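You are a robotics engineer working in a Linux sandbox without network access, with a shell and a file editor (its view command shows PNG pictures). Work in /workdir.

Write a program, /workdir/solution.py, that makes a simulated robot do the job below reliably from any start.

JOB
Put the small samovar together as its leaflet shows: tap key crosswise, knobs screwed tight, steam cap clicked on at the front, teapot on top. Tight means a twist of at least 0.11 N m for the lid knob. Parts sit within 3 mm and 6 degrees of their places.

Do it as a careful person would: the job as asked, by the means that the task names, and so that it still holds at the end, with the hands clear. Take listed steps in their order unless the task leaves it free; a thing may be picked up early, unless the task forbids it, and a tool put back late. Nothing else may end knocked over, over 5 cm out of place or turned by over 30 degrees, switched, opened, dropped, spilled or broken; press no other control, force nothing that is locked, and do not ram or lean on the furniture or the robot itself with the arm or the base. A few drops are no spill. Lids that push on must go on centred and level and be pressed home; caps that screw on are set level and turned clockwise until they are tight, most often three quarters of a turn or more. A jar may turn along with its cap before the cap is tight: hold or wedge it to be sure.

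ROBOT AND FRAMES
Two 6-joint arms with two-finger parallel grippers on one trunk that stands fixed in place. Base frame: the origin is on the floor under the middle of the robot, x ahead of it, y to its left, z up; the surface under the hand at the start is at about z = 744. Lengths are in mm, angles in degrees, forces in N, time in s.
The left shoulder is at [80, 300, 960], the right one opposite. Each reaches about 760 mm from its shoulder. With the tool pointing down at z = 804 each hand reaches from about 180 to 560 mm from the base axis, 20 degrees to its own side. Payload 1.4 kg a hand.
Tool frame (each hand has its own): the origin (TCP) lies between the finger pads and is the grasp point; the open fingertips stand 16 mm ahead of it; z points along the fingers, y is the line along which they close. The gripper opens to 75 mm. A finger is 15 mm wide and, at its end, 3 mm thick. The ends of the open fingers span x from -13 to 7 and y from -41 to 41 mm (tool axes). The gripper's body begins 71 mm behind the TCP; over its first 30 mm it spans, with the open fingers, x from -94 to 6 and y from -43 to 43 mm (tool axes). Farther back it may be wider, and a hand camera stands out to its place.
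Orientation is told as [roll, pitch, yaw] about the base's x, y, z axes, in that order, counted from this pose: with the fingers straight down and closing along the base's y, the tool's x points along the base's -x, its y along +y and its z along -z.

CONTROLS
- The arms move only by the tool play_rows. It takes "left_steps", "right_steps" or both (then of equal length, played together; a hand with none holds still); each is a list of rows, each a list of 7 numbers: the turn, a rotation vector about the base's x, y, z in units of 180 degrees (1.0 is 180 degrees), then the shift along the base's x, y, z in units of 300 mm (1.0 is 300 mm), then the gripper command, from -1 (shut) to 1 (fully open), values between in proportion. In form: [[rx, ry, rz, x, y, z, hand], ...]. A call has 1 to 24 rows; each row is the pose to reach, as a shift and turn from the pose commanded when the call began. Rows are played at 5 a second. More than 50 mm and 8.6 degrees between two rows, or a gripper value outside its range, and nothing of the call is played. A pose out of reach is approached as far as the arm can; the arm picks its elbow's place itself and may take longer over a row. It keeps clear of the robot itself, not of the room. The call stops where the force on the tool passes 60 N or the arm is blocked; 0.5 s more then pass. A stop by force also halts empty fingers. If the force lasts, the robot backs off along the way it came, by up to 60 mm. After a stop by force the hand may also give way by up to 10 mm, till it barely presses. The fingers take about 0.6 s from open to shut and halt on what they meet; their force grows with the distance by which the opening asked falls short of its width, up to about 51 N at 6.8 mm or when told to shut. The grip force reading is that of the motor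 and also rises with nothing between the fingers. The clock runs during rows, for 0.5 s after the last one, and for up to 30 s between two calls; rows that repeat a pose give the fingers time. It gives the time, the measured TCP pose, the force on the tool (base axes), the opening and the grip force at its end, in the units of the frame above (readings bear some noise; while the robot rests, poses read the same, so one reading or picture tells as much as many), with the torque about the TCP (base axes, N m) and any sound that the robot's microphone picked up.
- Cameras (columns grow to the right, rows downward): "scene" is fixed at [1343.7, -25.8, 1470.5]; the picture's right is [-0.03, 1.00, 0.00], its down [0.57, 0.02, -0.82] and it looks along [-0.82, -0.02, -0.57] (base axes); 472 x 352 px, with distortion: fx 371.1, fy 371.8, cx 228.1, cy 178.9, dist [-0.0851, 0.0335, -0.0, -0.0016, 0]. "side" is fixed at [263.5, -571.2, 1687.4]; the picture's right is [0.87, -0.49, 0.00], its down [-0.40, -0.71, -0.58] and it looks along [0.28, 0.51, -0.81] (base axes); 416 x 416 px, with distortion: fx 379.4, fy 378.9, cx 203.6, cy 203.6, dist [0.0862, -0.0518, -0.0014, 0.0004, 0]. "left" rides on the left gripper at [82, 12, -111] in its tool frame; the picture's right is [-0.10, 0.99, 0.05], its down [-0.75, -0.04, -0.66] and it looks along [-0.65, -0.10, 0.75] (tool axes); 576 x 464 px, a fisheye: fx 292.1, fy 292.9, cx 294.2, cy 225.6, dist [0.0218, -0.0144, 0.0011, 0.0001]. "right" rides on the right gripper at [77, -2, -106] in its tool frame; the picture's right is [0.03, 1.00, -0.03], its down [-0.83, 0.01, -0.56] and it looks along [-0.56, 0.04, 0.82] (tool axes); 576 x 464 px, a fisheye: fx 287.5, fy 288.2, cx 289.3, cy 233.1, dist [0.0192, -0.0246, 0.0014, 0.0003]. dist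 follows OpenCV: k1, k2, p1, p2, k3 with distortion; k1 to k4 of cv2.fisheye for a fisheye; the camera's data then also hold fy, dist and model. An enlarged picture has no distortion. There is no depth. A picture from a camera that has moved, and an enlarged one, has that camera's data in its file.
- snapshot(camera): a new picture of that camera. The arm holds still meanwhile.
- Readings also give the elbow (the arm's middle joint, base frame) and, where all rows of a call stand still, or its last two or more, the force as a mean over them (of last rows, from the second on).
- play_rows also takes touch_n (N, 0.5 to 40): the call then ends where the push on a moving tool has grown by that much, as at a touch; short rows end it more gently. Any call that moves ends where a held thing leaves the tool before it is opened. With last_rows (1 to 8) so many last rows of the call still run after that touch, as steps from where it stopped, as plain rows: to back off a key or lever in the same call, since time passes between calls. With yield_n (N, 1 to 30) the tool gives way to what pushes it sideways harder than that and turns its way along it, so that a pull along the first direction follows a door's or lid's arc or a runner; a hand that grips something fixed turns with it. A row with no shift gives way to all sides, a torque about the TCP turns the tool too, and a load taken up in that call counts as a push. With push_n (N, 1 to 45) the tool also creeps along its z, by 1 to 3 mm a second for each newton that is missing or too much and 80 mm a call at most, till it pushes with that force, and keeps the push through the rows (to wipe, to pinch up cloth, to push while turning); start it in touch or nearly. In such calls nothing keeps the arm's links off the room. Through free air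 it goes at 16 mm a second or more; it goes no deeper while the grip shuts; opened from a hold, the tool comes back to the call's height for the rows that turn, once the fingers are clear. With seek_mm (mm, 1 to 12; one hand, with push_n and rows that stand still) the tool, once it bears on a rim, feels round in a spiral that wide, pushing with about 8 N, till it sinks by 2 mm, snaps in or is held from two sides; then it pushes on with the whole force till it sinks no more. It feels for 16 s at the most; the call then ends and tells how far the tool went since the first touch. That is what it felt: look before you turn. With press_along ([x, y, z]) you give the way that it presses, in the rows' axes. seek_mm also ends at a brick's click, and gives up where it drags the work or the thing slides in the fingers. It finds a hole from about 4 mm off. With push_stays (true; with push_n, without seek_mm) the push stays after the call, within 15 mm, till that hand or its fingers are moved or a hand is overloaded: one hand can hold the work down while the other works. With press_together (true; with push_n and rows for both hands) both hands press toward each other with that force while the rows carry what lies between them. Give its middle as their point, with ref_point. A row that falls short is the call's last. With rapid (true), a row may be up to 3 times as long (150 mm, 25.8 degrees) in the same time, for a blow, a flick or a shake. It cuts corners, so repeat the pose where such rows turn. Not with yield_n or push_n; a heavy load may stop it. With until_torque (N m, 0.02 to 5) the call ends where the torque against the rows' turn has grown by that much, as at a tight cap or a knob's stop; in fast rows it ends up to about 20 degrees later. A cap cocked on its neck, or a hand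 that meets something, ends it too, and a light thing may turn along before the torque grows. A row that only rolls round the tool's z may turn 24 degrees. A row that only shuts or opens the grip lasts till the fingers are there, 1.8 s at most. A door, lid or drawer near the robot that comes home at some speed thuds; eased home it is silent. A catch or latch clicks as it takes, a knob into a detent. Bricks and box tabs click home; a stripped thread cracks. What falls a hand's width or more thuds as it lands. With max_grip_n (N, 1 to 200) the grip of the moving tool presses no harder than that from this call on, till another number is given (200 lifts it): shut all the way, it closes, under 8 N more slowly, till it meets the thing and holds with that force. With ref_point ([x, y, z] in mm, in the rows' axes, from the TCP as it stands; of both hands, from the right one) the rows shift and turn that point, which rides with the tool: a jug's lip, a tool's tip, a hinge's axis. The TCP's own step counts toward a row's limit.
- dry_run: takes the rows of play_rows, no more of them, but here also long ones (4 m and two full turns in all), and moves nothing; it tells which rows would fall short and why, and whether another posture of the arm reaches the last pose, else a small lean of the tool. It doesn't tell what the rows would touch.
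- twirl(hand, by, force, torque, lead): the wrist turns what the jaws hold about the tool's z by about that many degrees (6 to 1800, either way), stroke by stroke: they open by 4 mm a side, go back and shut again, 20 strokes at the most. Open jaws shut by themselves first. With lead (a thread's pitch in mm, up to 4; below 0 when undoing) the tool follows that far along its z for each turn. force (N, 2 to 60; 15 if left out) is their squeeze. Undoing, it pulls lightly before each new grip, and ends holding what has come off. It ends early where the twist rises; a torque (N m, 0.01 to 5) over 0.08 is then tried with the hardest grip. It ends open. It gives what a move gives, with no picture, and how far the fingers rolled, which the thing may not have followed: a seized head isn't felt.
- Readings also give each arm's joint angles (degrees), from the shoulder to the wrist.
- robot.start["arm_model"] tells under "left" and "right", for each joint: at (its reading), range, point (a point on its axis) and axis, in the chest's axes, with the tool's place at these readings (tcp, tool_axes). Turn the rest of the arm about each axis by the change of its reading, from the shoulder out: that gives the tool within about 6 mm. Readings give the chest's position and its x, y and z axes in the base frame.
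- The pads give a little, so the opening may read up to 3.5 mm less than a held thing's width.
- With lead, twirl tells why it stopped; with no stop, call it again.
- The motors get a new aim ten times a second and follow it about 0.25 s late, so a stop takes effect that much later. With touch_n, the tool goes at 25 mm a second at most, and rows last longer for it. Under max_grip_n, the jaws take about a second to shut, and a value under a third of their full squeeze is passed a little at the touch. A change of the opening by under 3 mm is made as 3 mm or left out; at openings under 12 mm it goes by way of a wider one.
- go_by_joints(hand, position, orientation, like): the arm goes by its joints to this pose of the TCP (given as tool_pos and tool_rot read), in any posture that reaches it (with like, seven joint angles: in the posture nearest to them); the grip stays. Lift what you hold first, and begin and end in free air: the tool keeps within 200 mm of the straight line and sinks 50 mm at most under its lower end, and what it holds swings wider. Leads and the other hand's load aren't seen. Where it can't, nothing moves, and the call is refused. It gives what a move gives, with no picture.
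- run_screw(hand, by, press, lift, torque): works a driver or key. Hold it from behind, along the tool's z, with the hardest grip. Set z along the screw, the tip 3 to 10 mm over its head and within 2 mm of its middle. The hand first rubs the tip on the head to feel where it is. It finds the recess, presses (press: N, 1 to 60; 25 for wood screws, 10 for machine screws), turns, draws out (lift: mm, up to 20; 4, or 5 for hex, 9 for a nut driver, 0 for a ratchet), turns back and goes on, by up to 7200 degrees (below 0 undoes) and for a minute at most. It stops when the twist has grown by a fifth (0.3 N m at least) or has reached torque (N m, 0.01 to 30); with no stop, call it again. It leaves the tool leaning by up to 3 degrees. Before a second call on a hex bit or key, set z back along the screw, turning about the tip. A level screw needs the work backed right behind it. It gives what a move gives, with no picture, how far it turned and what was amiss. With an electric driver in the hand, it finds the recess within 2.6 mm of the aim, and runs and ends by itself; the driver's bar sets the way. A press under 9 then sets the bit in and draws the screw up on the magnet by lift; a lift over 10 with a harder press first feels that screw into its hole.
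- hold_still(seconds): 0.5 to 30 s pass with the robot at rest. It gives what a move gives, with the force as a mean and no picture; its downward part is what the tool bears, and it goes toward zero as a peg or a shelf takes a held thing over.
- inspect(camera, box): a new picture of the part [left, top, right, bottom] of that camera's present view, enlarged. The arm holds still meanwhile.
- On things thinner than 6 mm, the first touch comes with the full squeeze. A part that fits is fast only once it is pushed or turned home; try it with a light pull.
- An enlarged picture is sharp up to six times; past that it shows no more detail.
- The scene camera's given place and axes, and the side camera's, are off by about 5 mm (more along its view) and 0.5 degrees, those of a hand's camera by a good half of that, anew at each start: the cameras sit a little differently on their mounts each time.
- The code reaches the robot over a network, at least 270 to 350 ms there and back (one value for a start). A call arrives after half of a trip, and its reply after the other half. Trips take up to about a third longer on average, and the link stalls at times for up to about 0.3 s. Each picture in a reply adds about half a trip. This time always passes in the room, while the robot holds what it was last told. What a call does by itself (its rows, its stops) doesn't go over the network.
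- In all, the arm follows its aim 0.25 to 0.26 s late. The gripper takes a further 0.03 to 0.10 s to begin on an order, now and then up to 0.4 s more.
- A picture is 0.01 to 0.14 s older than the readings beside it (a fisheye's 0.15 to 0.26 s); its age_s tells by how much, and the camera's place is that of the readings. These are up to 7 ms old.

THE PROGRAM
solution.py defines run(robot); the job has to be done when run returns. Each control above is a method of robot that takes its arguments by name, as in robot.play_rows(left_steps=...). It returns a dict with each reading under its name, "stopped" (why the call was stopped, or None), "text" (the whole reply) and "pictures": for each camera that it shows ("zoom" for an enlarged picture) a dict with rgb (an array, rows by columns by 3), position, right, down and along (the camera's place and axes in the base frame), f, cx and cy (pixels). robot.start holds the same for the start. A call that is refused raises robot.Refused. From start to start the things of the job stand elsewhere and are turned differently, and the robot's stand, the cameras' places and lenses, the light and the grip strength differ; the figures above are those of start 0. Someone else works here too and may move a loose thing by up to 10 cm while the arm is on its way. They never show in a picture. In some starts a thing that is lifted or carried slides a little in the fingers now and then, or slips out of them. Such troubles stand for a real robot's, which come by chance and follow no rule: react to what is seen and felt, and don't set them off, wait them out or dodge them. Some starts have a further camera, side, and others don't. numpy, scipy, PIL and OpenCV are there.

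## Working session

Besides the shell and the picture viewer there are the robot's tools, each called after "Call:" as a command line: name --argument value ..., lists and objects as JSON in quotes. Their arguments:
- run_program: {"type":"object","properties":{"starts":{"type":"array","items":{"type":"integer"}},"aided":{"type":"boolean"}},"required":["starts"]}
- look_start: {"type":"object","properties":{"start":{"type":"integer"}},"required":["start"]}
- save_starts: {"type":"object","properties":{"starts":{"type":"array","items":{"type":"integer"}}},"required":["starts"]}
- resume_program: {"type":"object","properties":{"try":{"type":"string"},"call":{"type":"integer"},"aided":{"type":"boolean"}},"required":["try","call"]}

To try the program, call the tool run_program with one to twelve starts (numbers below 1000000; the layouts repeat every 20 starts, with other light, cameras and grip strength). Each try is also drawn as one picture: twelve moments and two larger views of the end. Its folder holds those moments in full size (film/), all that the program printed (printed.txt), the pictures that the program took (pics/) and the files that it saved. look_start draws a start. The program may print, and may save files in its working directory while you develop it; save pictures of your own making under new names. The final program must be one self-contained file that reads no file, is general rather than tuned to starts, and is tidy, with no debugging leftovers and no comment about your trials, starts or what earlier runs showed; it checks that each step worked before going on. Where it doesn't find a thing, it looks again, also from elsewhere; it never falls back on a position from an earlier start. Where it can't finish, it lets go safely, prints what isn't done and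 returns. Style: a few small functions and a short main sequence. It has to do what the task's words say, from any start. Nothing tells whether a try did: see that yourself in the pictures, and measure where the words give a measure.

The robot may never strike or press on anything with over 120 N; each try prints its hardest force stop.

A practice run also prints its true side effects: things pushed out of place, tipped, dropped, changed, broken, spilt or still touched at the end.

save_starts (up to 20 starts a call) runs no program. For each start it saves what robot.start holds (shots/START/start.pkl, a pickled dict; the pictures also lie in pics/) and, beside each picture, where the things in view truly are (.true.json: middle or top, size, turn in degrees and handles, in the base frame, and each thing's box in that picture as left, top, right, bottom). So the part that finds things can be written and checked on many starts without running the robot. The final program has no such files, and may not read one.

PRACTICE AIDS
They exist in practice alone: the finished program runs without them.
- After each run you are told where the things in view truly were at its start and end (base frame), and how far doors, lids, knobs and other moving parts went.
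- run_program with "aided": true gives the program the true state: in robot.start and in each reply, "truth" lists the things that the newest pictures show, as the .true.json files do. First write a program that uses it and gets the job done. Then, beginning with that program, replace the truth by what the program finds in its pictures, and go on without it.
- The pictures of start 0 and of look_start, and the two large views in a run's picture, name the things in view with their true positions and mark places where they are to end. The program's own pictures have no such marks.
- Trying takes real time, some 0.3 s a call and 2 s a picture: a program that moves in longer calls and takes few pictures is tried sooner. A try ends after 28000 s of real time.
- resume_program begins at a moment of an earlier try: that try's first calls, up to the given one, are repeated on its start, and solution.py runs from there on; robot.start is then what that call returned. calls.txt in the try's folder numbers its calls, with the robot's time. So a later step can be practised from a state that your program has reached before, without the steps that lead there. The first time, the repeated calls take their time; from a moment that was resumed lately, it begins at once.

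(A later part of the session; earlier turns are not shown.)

View /tmp/m_scene.png

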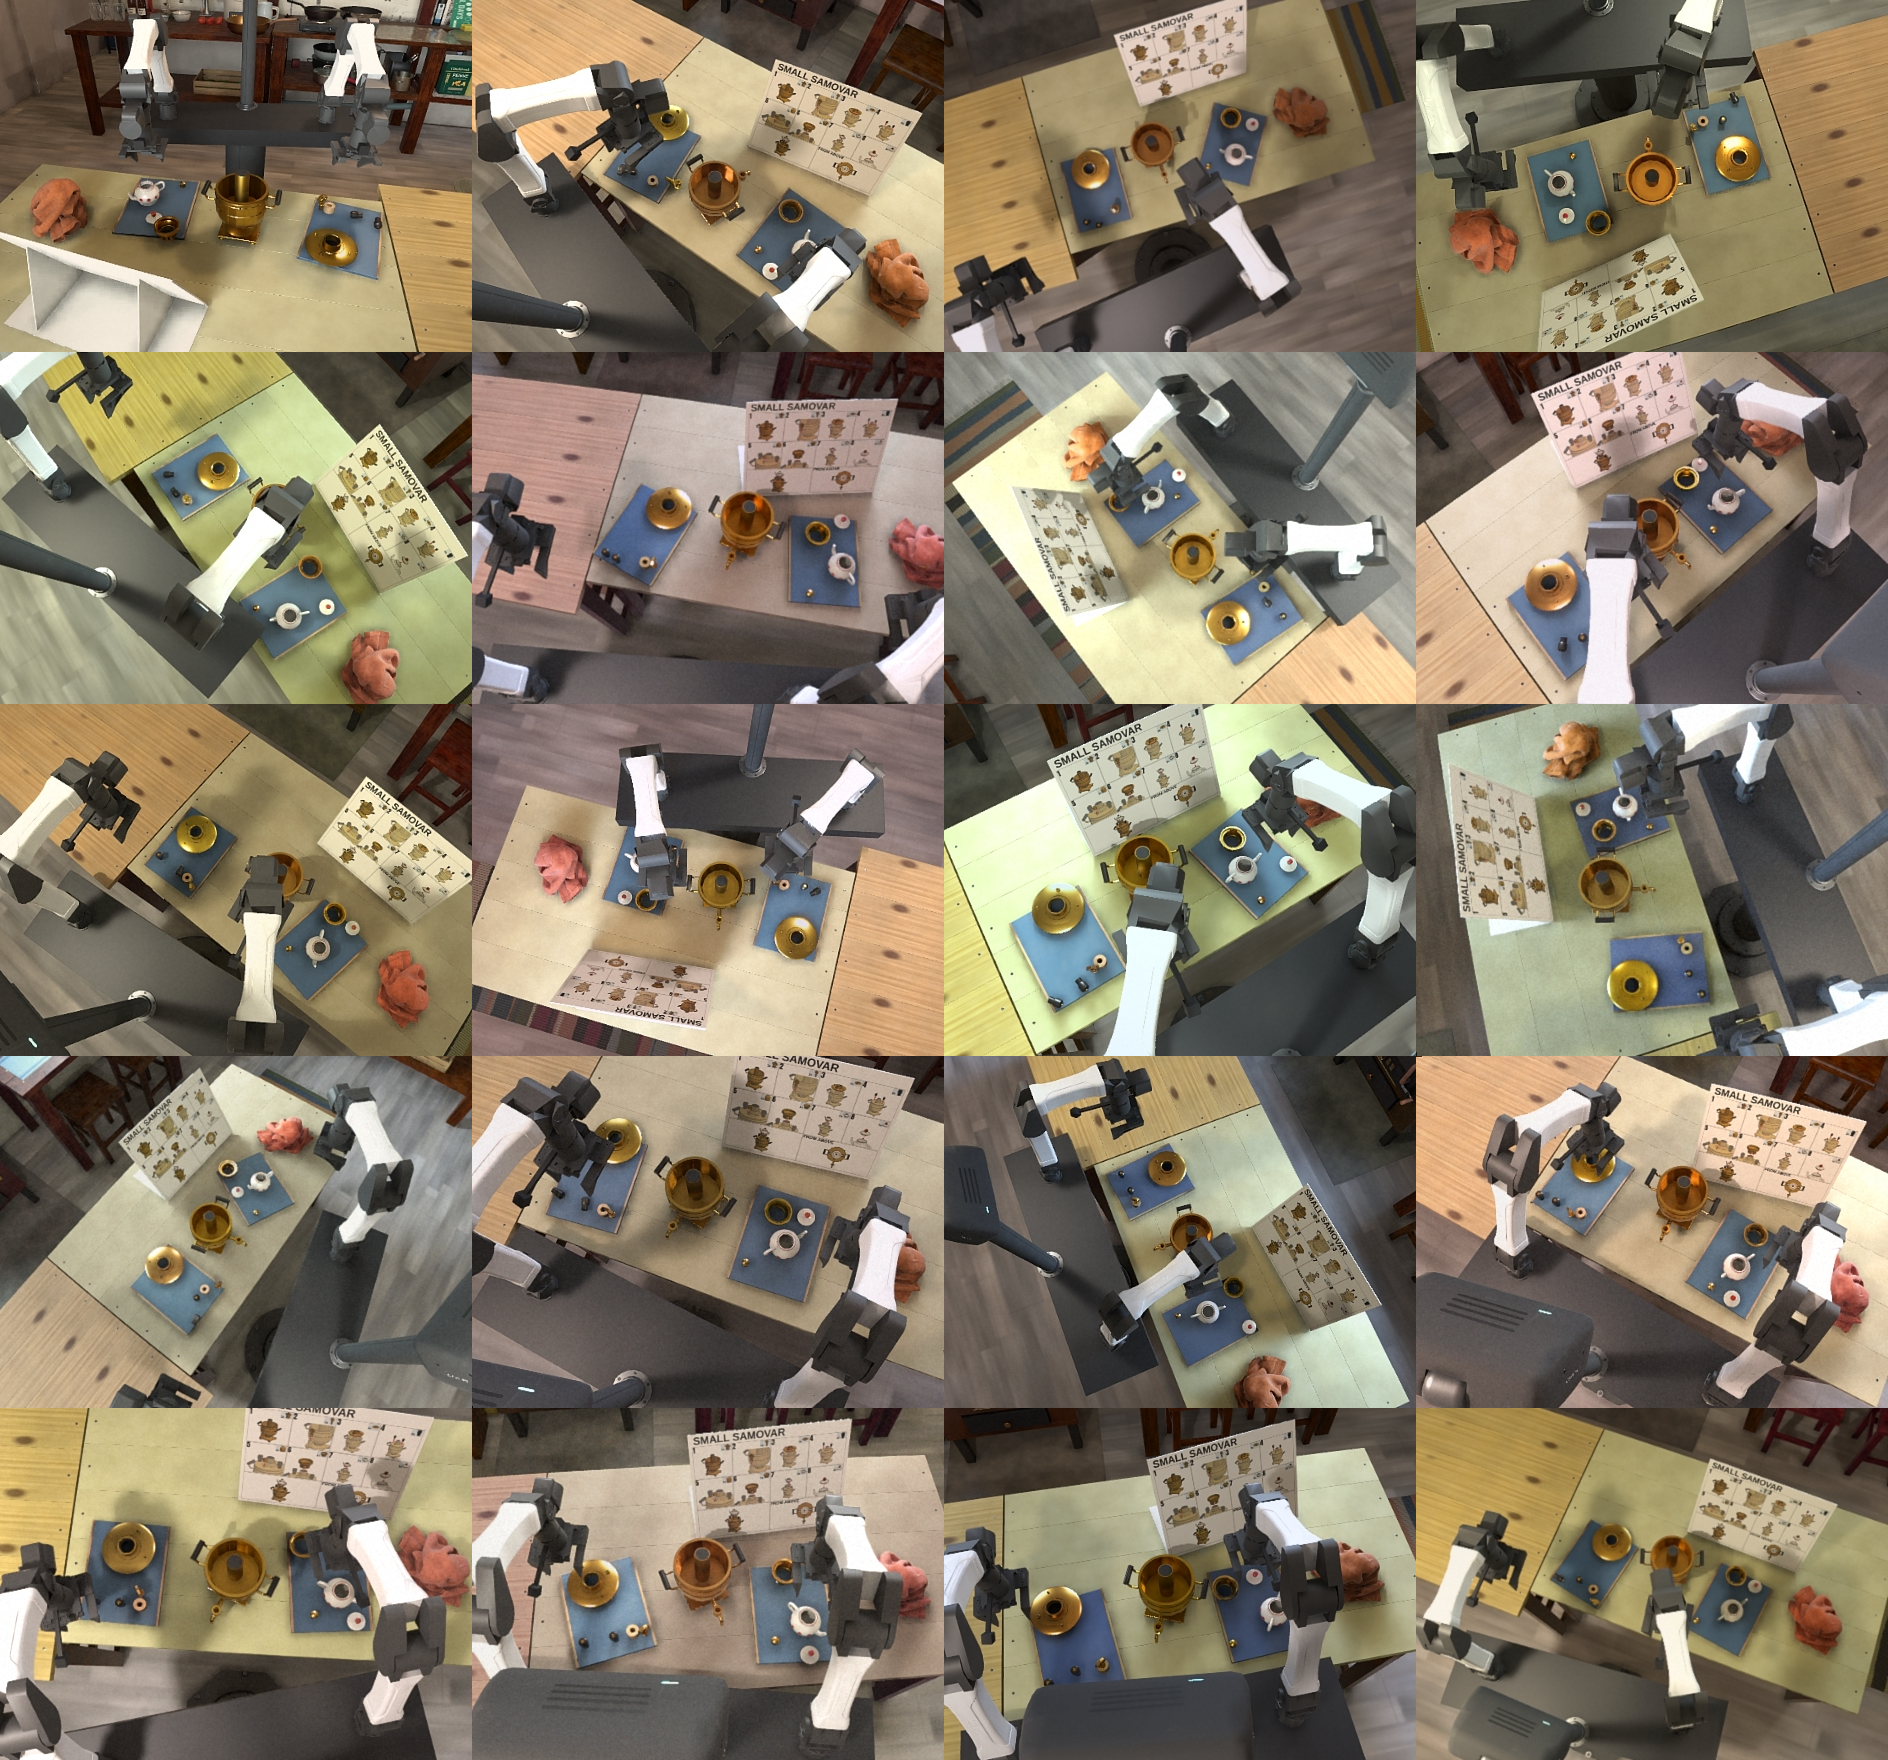

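View /tmp/m_left.png

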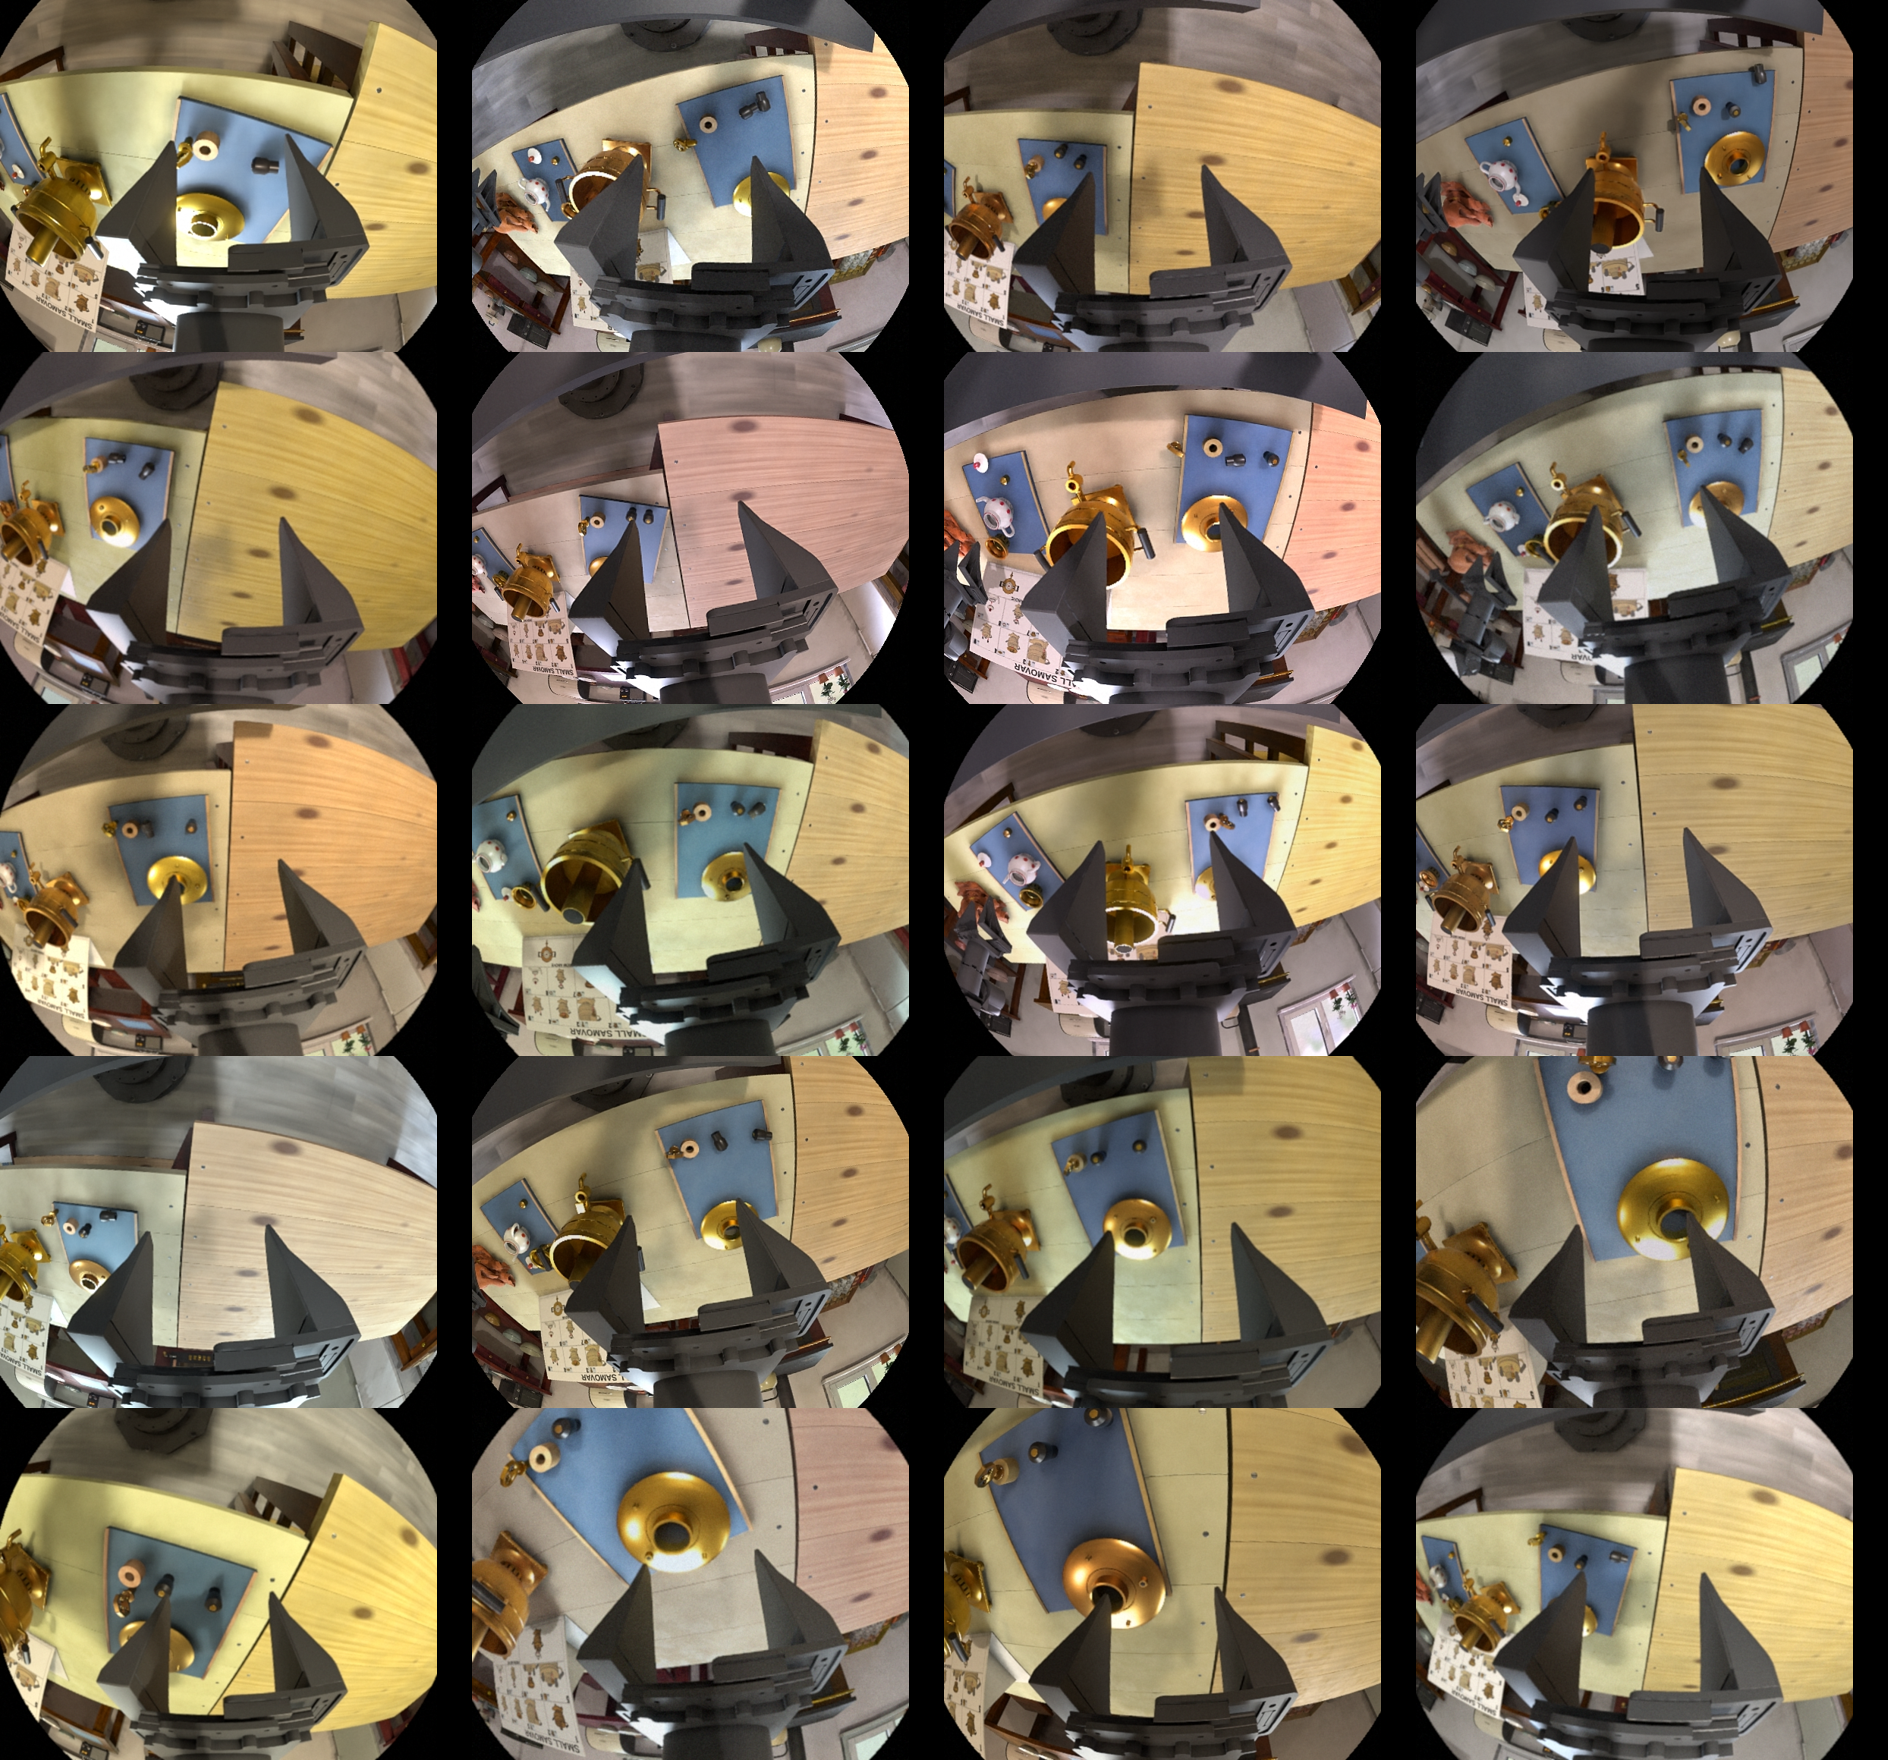

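```bash
cd /workdir; cat > solution.py <<'E'
import numpy as np
from PIL import Image
def run(robot):
    def z(cam,box,name):
        r=robot.inspect(camera=cam,box=box)
        p=r['pictures']['zoom']
        print(name,{k:(v if k!='rgb' else v.shape) for k,v in p.items()}, r['time_s'])
        Image.fromarray(p['rgb']).save(name+'.png')
    z('scene',[270,45,430,145],'leaf')
    z('scene',[270,45,350,95],'l1')
    z('scene',[345,45,425,95],'l2')
    z('scene',[270,85,350,140],'l3')
    z('scene',[345,85,425,140],'l4')
    z('scene',[230,130,320,220],'sam')
    z('scene',[120,130,230,240],'lb')
    z('scene',[310,155,400,260],'rb')
    print(robot.start.keys())
    print(robot.start.get('truth'))
    print([a for a in dir(robot) if not a.startswith('_')])
E
```

```text
(no output)
```

Call:
run_program --starts '[5]' --aided true

```text
start 5: the program crashed; ended at 0 s after 1 calls; force stops 0; side effects: none; picture: runs/003_start5/film.png
truly, at the start (base frame, mm): small samovar middle [511.0, -179.0, 837.0], turned -110.0 degrees; tap key middle [424.0, 63.0, 775.0], turned 172.0 degrees; small samovar lid middle [613.0, 40.0, 762.0], turned 92.0 degrees; samovar crown middle [545.0, -407.0, 765.0], turned 28.0 degrees; spotted teapot middle [452.0, -474.0, 776.0], turned -153.0 degrees; spotted teapot lid middle [602.0, -491.0, 761.0], turned -68.0 degrees; lid knob middle [450.0, 208.0, 763.0], turned 65.0 degrees; lid knob middle [435.0, 174.0, 763.0], turned 28.0 degrees; steam cap middle [371.0, -385.0, 755.0], turned -57.0 degrees; teapot board middle [479.0, -432.0, 743.0], turned -91.0 degrees; samovar lid board middle [531.0, 103.0, 752.0], turned -116.0 degrees
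truly, at the end (base frame, mm): small samovar middle [511.0, -179.0, 837.0], turned -110.0 degrees; tap key middle [424.0, 63.0, 775.0], turned 172.0 degrees; small samovar lid middle [613.0, 40.0, 762.0], turned 92.0 degrees; samovar crown middle [545.0, -407.0, 765.0], turned 28.0 degrees; spotted teapot middle [452.0, -474.0, 776.0], turned -153.0 degrees; spotted teapot lid middle [602.0, -491.0, 761.0], turned -68.0 degrees; lid knob middle [450.0, 208.0, 763.0], turned 65.0 degrees; lid knob middle [435.0, 174.0, 763.0], turned 28.0 degrees; steam cap middle [371.0, -385.0, 755.0], turned -57.0 degrees; teapot board middle [479.0, -432.0, 743.0], turned -91.0 degrees; samovar lid board middle [531.0, 103.0, 752.0], turned -116.0 degrees
Traceback (most recent call last):
  File "solution.py", line 9, in run
    z('scene',[270,45,430,145],'leaf')
    ~^^^^^^^^^^^^^^^^^^^^^^^^^^^^^^^^^
  File "solution.py", line 7, in z
    print(name,{k:(v if k!='rgb' else v.shape) for k,v in p.items()}, r['time_s'])
                                                                      ~^^^^^^^^^^
KeyError: 'time_s'
```

```bash
cd /workdir; sed -i "s/, r\['time_s'\])/, list(r.keys()), r['text'])/" solution.py; ls -R runs/003_start5 | head -30
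```

```text
runs/003_start5:
calls.txt
film
film.png
pics
printed.txt
solution.py

runs/003_start5/film:
00_0s.png
01_0s.png
02_0s.png
03_0s.png
04_0s.png
05_0s.png
06_0s.png
07_0s.png
08_0s.png
09_0s.png
10_0s.png
11_0s.png

runs/003_start5/pics:
000_left.json
000_left.png
000_right.json
000_right.png
000_scene.json
000_scene.png
000_side.json
```

Call:
run_program --starts '[5]' --aided true

```text
start 5: the program ran to its end; ended at 4 s after 8 calls; force stops 0; side effects: none; picture: runs/004_start5/film.png
truly, at the start (base frame, mm): small samovar middle [511.0, -179.0, 837.0], turned -110.0 degrees; tap key middle [424.0, 63.0, 775.0], turned 172.0 degrees; small samovar lid middle [613.0, 40.0, 762.0], turned 92.0 degrees; samovar crown middle [545.0, -407.0, 765.0], turned 28.0 degrees; spotted teapot middle [452.0, -474.0, 776.0], turned -153.0 degrees; spotted teapot lid middle [602.0, -491.0, 761.0], turned -68.0 degrees; lid knob middle [450.0, 208.0, 763.0], turned 65.0 degrees; lid knob middle [435.0, 174.0, 763.0], turned 28.0 degrees; steam cap middle [371.0, -385.0, 755.0], turned -57.0 degrees; teapot board middle [479.0, -432.0, 743.0], turned -91.0 degrees; samovar lid board middle [531.0, 103.0, 752.0], turned -116.0 degrees
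truly, at the end (base frame, mm): small samovar middle [511.0, -179.0, 837.0], turned -110.0 degrees; tap key middle [424.0, 63.0, 775.0], turned 172.0 degrees; small samovar lid middle [613.0, 40.0, 762.0], turned 92.0 degrees; samovar crown middle [545.0, -407.0, 765.0], turned 28.0 degrees; spotted teapot middle [452.0, -474.0, 776.0], turned -153.0 degrees; spotted teapot lid middle [602.0, -491.0, 761.0], turned -68.0 degrees; lid knob middle [450.0, 208.0, 763.0], turned 65.0 degrees; lid knob middle [435.0, 174.0, 763.0], turned 28.0 degrees; steam cap middle [371.0, -385.0, 755.0], turned -57.0 degrees; teapot board middle [479.0, -432.0, 743.0], turned -91.0 degrees; samovar lid board middle [531.0, 103.0, 752.0], turned -116.0 degrees
xt', '3.17 times; it has an f, cx and cy of its own', 'truth', 'pictures'] 3.17 times; it has an f, cx and cy of its own
rb {'position': array([  84.7, -104. , 1842. ]), 'right': array([ 0.0669, -0.9978,  0.    ]), 'down': array([-0.9281, -0.0622, -0.3671]), 'along': array([ 0.3663,  0.0245, -0.9302]), 'f': 1302.2, 'cx': -173.0, 'cy': 105.7, 'age_s': 0.035, 'rgb': (351, 472, 3)} ['stopped', 'text', '3.30 times; it has an f, cx and cy of its own', 'truth', 'pictures'] 3.30 times; it has an f, cx and cy of its own
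dict_keys(['stopped', 'text', 'time_s', 'left_tool_pos', 'left_tool_rot', 'left_force', 'left_moment', 'left_opening', 'left_grip_force', 'left_joint angles', 'left_elbow', 'right_tool_pos', 'right_tool_rot', 'right_force', 'right_moment', 'right_opening', 'right_grip_force', 'right_joint angles', 'right_elbow', 'chest position', 'chest axes', 'truth', 'pictures', 'arm_model'])
[{'name': 'small samovar', 'centre': [511.0, -179.0, 837.0], 'size': [211.0, 205.0, 199.0], 'yaw': -110.0, 'tilt': 0, 'foot_top_z': [737.0, 936.0]}, {'name': 'tap key', 'centre': [424.0, 63.0, 775.0], 'size': [32.0, 19.0, 58.0], 'yaw': 172.0, 'tilt': 0, 'foot_top_z': [746.0, 804.0]}, {'name': 'small samovar lid', 'centre': [613.0, 40.0, 762.0], 'size': [141.0, 141.0, 32.0], 'yaw': 92.0, 'tilt': 0, 'foot_top_z': [746.0, 778.0]}, {'name': 'samovar crown', 'centre': [545.0, -407.0, 765.0], 'size': [72.0, 72.0, 38.0], 'yaw': 28.0, 'tilt': 0, 'foot_top_z': [746.0, 784.0]}, {'name': 'spotted teapot', 'centre': [452.0, -474.0, 776.0], 'size': [125.0, 78.0, 60.0], 'yaw': -153.0, 'tilt': 0, 'foot_top_z': [746.0, 806.0]}, {'name': 'spotted teapot lid', 'centre': [602.0, -491.0, 761.0], 'size': [47.0, 47.0, 30.0], 'yaw': -68.0, 'tilt': 0, 'foot_top_z': [746.0, 776.0]}, {'name': 'lid knob', 'centre': [450.0, 208.0, 763.0], 'size': [23.0, 23.0, 35.0], 'yaw': 65.0, 'tilt': 0, 'foot_top_z': [746.0, 781.0]}, {'name': 'lid knob', 'centre': [435.0, 174.0, 763.0], 'size': [23.0, 23.0, 35.0], 'yaw': 28.0, 'tilt': 0, 'foot_top_z': [746.0, 781.0]}, {'name': 'steam cap', 'centre': [371.0, -385.0, 755.0], 'size': [19.0, 19.0, 19.0], 'yaw': -57.0, 'tilt': 0, 'foot_top_z': [746.0, 765.0]}, {'name': 'teapot board', 'centre': [479.0, -432.0, 743.0], 'size': [210.0, 270.0, 12.0], 'yaw': -91.0, 'tilt': 0, 'foot_top_z': [737.0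, 749.0]}, {'name': 'samovar lid board', 'centre': [531.0, 103.0, 752.0], 'size': [210.0, 270.0, 30.0], 'yaw': -116.0, 'tilt': 0, 'foot_top_z': [737.0, 767.0]}]
['Refused', 'start']
```

```bash
cd /workdir; ls runs/004_start5 . ; cat > /tmp/mont.py <<'E'
import sys
from PIL import Image
def mont(files,out,cols=3,scale=1.0):
    ims=[Image.open(f).convert('RGB') for f in files]
    ims=[im.resize((int(im.width*scale),int(im.height*scale)),Image.LANCZOS) for im in ims]
    W=max(i.width for i in ims);H=max(i.height for i in ims)
    rows=(len(ims)+cols-1)//cols
    M=Image.new('RGB',(W*cols,H*rows))
    for i,im in enumerate(ims): M.paste(im,(i%cols*W,i//cols*H))
    M.save(out)
if __name__=='__main__':
    mont(sys.argv[4:],sys.argv[1],int(sys.argv[2]),float(sys.argv[3]))
E
mkdir -p tools; cp /tmp/mont.py tools/; cd runs/004_start5; python3 /tmp/mont.py /tmp/o.png 2 1.8 l1.png l2.png l3.png l4.png;  python3 /tmp/mont.py /tmp/o2.png 2 1.6 leaf.png sam.png lb.png rb.png
```

```text
.:
pics
runs
shots
solution.py
start0

runs/004_start5:
calls.txt
film
film.png
l1.png
l2.png
l3.png
l4.png
lb.png
leaf.png
pics
printed.txt
rb.png
sam.png
solution.py
```

View /tmp/o.png

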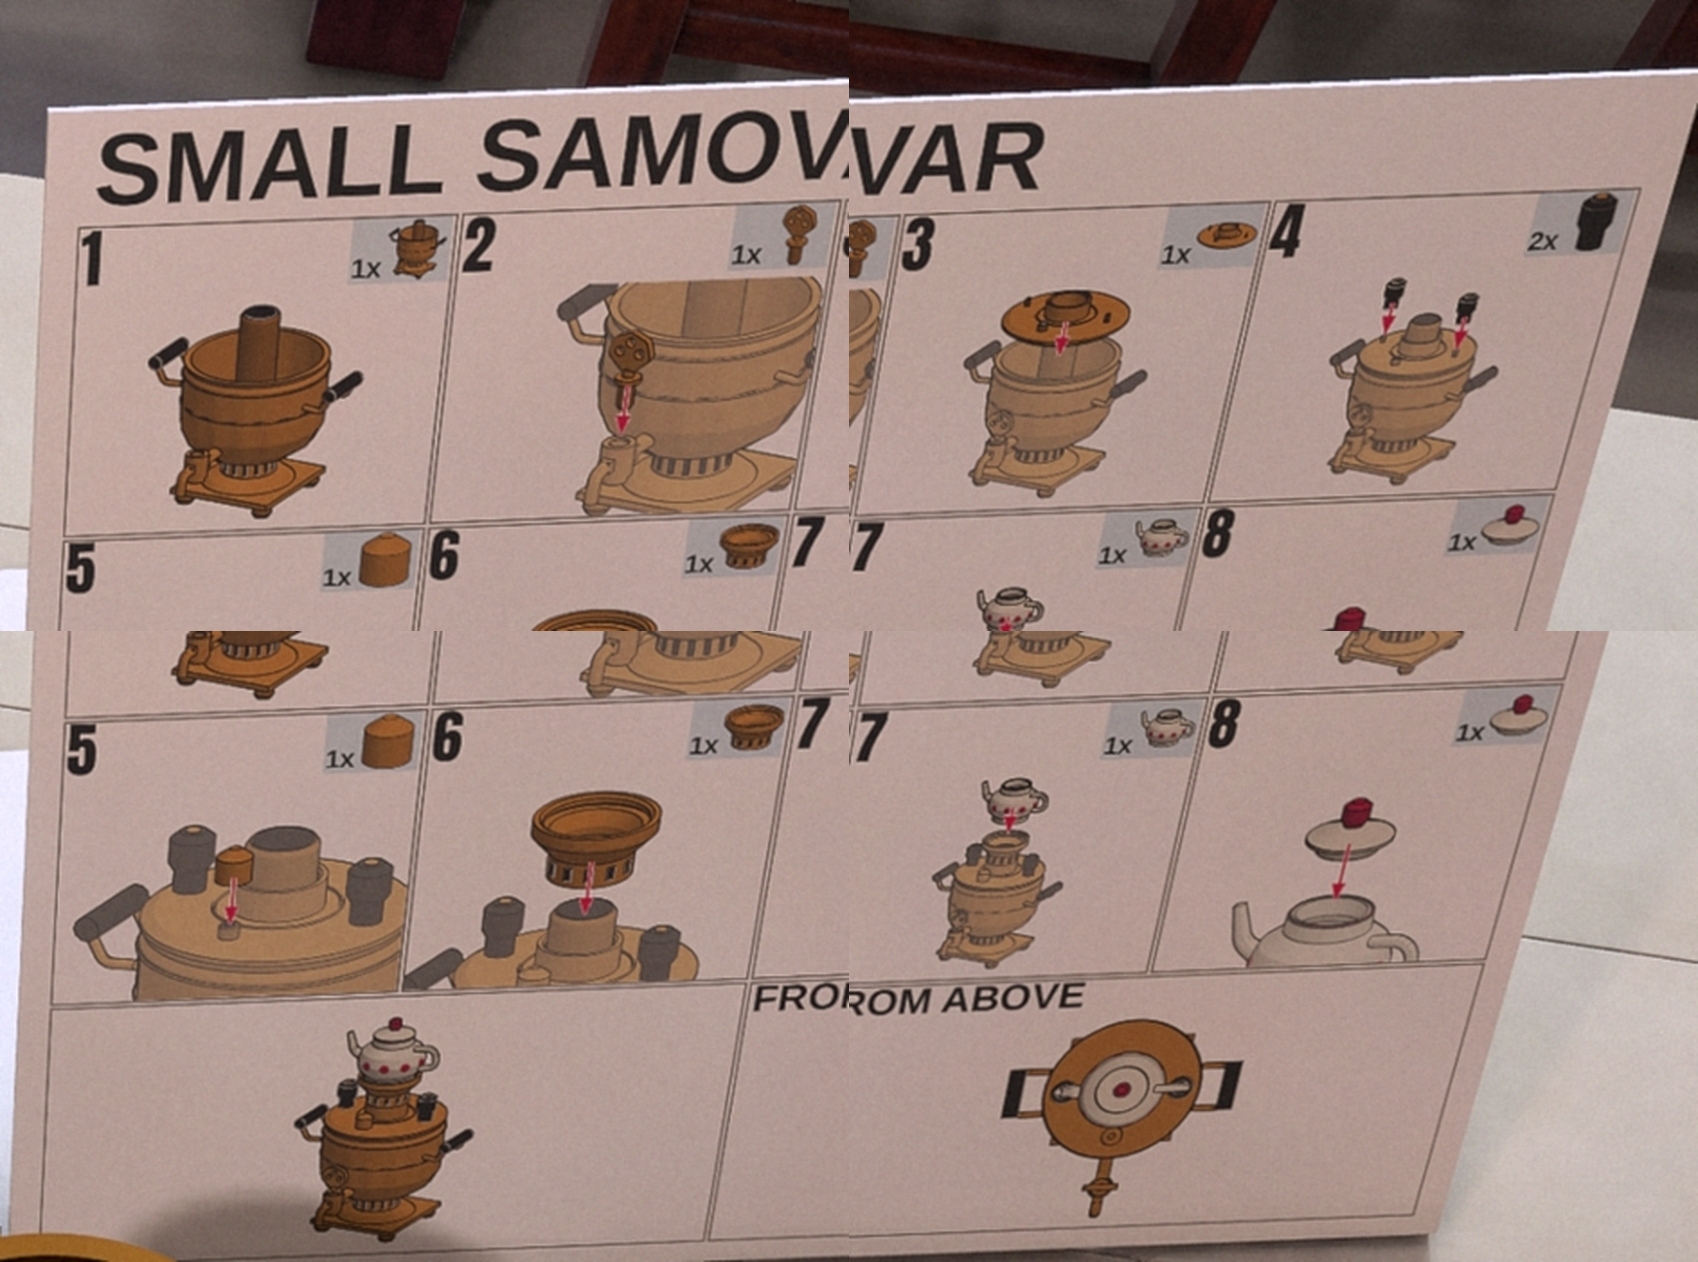

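View /tmp/o2.png

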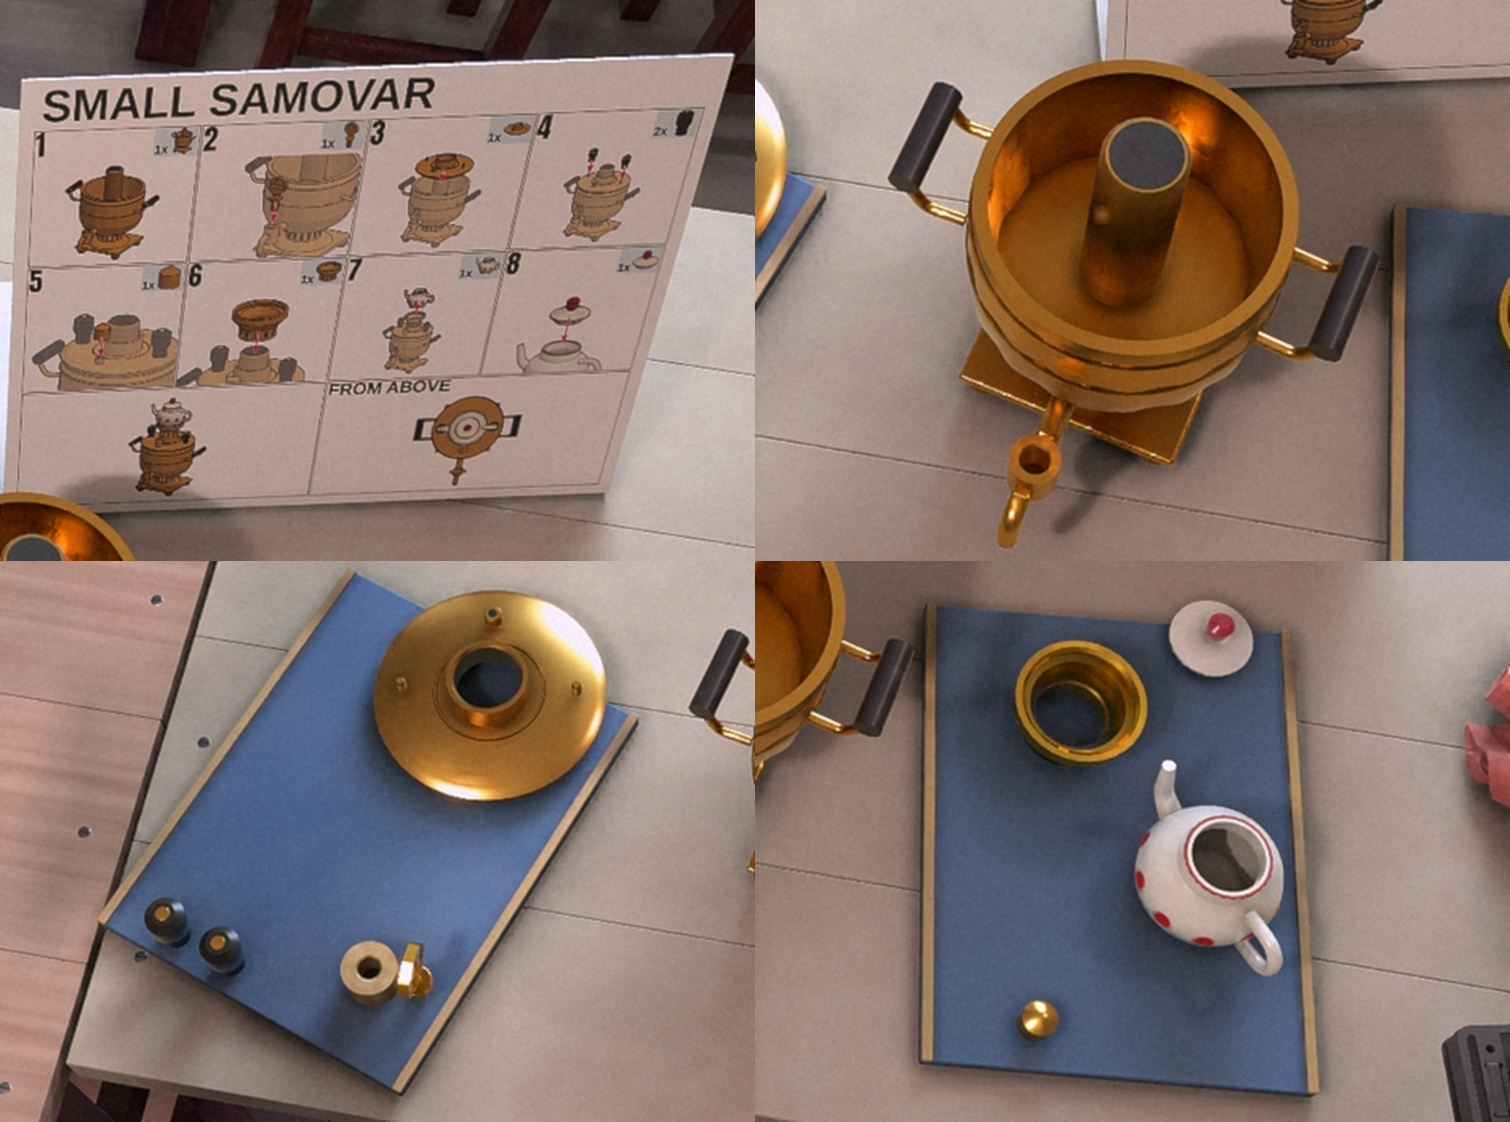

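View /workdir/runs/004_start5/film.png

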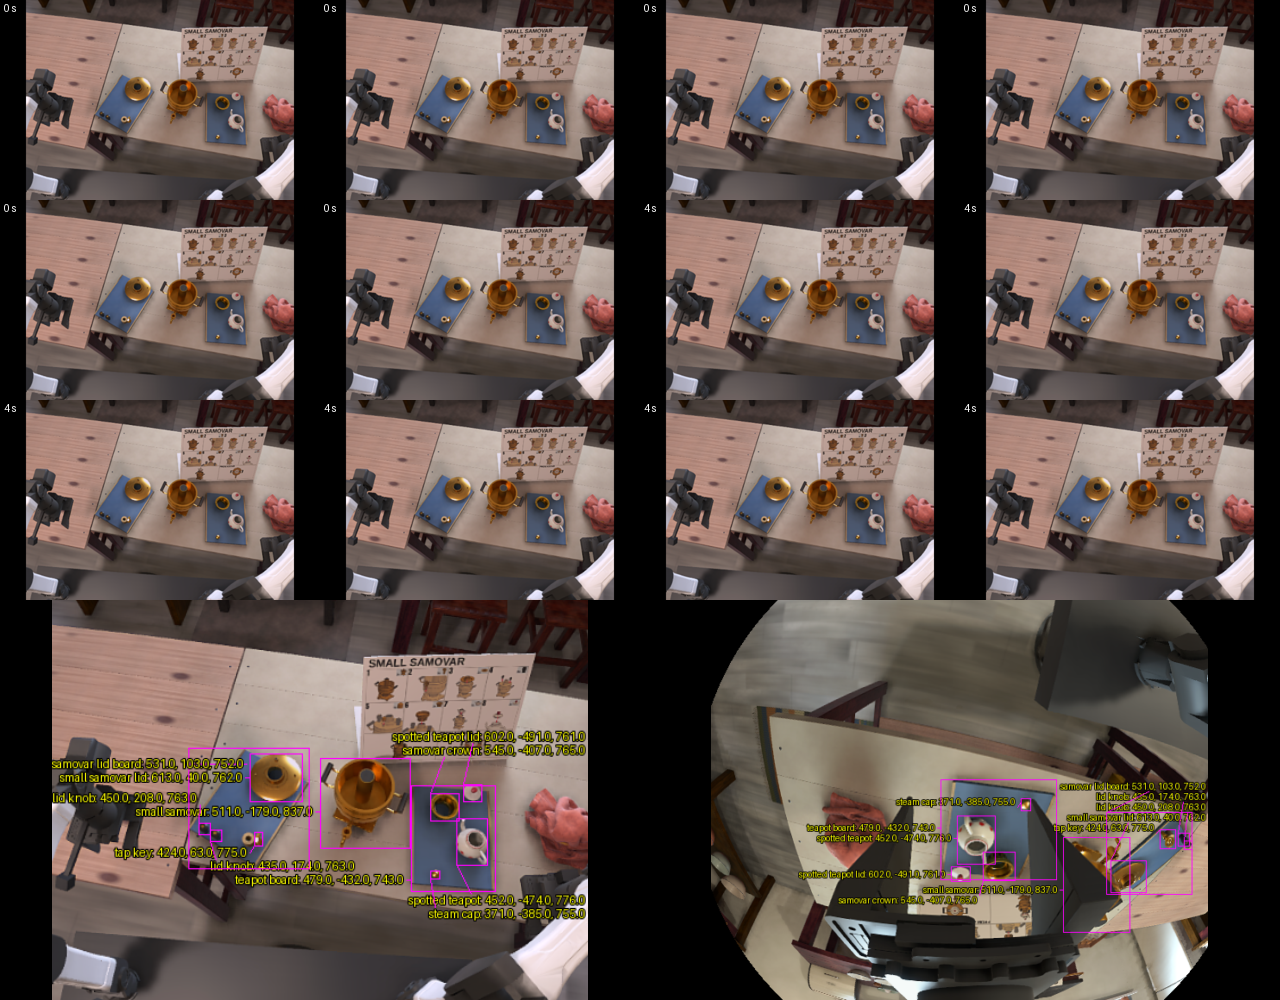

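```bash
cd /workdir; cat runs/004_start5/calls.txt; ls runs/004_start5/pics; cat runs/004_start5/pics/001*.json | head -c 1500; for i in 0 1 2 3 4 5 6 7 8 9 10 11 12 13 14 15 16 17 18 19; do python3 -c "
import pickle,numpy as np
s=pickle.load(open('shots/$i/start.pkl','rb'))
p=s['pictures']
print($i,s['left_tool_pos'],s['right_tool_pos'],'scene',p['scene']['position'],p['scene']['f'],'side',p['side']['position'] if 'side' in p else None)"; done
```

```text
1 0.2 s inspect
2 0.7 s inspect
3 1.3 s inspect
4 1.8 s inspect
5 2.4 s inspect
6 2.9 s inspect
7 3.5 s inspect
8 4.1 s inspect
000_left.json
000_left.png
000_right.json
000_right.png
000_scene.json
000_scene.png
000_side.json
000_side.png
001_zoom.json
001_zoom.png
002_zoom.json
002_zoom.png
003_zoom.json
003_zoom.png
004_zoom.json
004_zoom.png
005_zoom.json
005_zoom.png
006_zoom.json
006_zoom.png
007_zoom.json
007_zoom.png
008_zoom.json
008_zoom.png
{"position": [84.7, -104.0, 1842.0], "right": [0.0669, -0.9978, 0.0], "down": [-0.9281, -0.0622, -0.3671], "along": [0.3663, 0.0245, -0.9302], "f": 1124.1, "cx": -107.4, "cy": 442.2, "age_s": 0.046}0 [397.7, 298.2, 883.6] [397.1, -299.6, 882.3] scene [1343.7  -25.8 1470.5] 371.1 side [ 263.5 -571.2 1687.4]
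1 [278.4, 184.7, 1030.7] [400.1, -301.6, 882.3] scene [ 175.1 -248.6 1818.6] 374.8 side [1025.5 -235.3 1623.8]
2 [306.0, 298.2, 1028.1] [305.8, -248.8, 1027.8] scene [ 380.1 -191.  1918.8] 320.3 side [  39.  -703.5 1630.1]
3 [279.3, 180.0, 1028.7] [397.7, -302.3, 882.4] scene [ 590.    87.9 1885.8] 372.1 side [ 104.3 -733.5 1929.6]
4 [307.3, 298.2, 1023.8] [267.3, -289.9, 1023.6] scene [ 107.1 -363.7 1864.2] 358.1 side [ 145.4  795.7 1855.9]
5 [306.1, 299.9, 1028.1] [202.1, -520.8, 1028.1] scene [  84.7 -104.  1842. ] 394.8 side [ 221.3 -878.3 1515.8]
6 [247.0, 114.5, 1030.2] [396.7, -302.5, 882.5] scene [ 557.2  198.1 2202.6] 441.7 side [-535.2 -973.9 2021.3]
7 [247.4, 114.9, 1032.7] [394.6, -299.1, 882.6] scene [  94.3  188.4 1806.9] 406.4 side [ 353.6  797.1 1417.4]
8 [305.7, 301.0, 1024.0] [294.9, -161.2, 1024.4] scene [ 201.6 -207.6 1901.9] 355.5 side [ 143.5 -811.1 1574.2]
9 [262.5, 80.4, 1022.2] [313.2, -240.0, 1021.9] scene [ 598.9  -93.5 2202.6] 441.7 side [  -88.1 -1085.   1601.7]
10 [248.5, 115.1, 1028.7] [396.4, -299.7, 882.4] scene [ 137.1  175.3 1819.3] 421.7 side [1125.6 -194.7 1441.8]
11 [306.9, 299.2, 1032.7] [294.3, -262.5, 1033.4] scene [ 462.4  154.4 1892.5] 394.5 side [ -94.  -684.9 2017.8]
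12 [305.3, 298.4, 1030.0] [175.1, -532.3, 1030.5] scene [ 246.4  133.2 1890.8] 327.2 side [1174.7 -575.2 1475.8]
13 [278.4, 280.9, 1033.8] [397.7, -302.3, 882.3] scene [ 128.8 -134.  1851.1] 428.3 side [1048.2  414.7 1519.6]
14 [306.7, 300.0, 1025.6] [322.0, -232.8, 1025.6] scene [ 248.8 -392.5 2252.7] 428.7 side [-410.5  649.  1773. ]
15 [398.1, 300.8, 882.7] [397.1, -299.5, 882.3] scene [  55.4 -121.4 1864.2] 390.0 side [ 348.6  678.5 1709.1]
16 [397.7, 299.3, 882.8] [398.2, -299.5, 882.5] scene [ 231.   -35.5 1881.5] 441.7 side [-339.9 -578.7 1858.2]
17 [396.7, 302.2, 896.4] [398.1, -299.5, 882.2] scene [ -29.7  -71.2 1844.8] 441.7 side [-712.9  850.8 1981.8]
18 [396.8, 302.3, 882.9] [396.9, -302.4, 882.5] scene [ -50.2  -23.5 1875.5] 441.7 side [1150.5   13.7 1455.8]
19 [306.5, 299.9, 1032.9] [276.0, -187.4, 1033.5] scene [  98.8 -203.7 2235.7] 437.3 side [-105.1 -740.8 1459.8]
```

```bash
cd /workdir; cat > solution.py <<'E'
import numpy as np, time, os
from scipy.spatial.transform import Rotation as Ro
def run(robot):
    print(os.getcwd(), os.path.exists('/workdir/tools/mont.py'), os.cpu_count())
    def mv(d,rv=(0,0,0),n=None,g=1,hold=0,**k):
        d=np.array(d,float); rv=np.array(rv,float)
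        n=n or int(max(1,np.ceil(np.linalg.norm(d)/30),np.ceil(np.linalg.norm(rv)/8)))
        rows=[[*(rv*min(i+1,n)/n/180),*(d*min(i+1,n)/n/300),g] for i in range(n+hold)]
        t=time.time()
        r=robot.play_rows(left_steps=[[float(x) for x in w] for w in rows],**k)
        print(d,rv,'->',r['time_s'],r['left_tool_pos'],r['left_tool_rot'],r['left_force'],r['left_moment'],r['left_joint angles'],list(r.get('pictures',{})),r['stopped'],'%.2f'%(time.time()-t))
        return r
    r=mv([0,0,0]); print(r['text']); print(r.keys())
    mv([0,0,60])
    for ax in range(3):
        e=np.eye(3)[ax]
        for k in range(6): mv(e*1.5)
        for k in range(8): mv(-e*1.5)
    mv([100,0,0]); mv([0,0,0]); mv([-100,0,0]); mv([0,-100,0]); mv([0,100,0])
    mv([0,0,0],[0,-30,0]);mv([0,0,0],[0,30,0]);mv([0,0,0],[0,0,60]);mv([0,0,0],[0,0,-60])
    t=time.time();r=robot.snapshot(camera='left');print(time.time()-t,r['text'],r.keys())
    t=time.time();r=robot.inspect(camera='left',box=[200,150,400,300]);print(time.time()-t,r['text'],{k:(v if k!='rgb' else v.shape) for k,v in r['pictures']['zoom'].items()})
    t=time.time();r=robot.hold_still(seconds=10);print(time.time()-t,r['text'])
    r=robot.dry_run(left_steps=[[0,0,0,1,0,0,1]]);print(r)
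E
```

```text
(no output)
```

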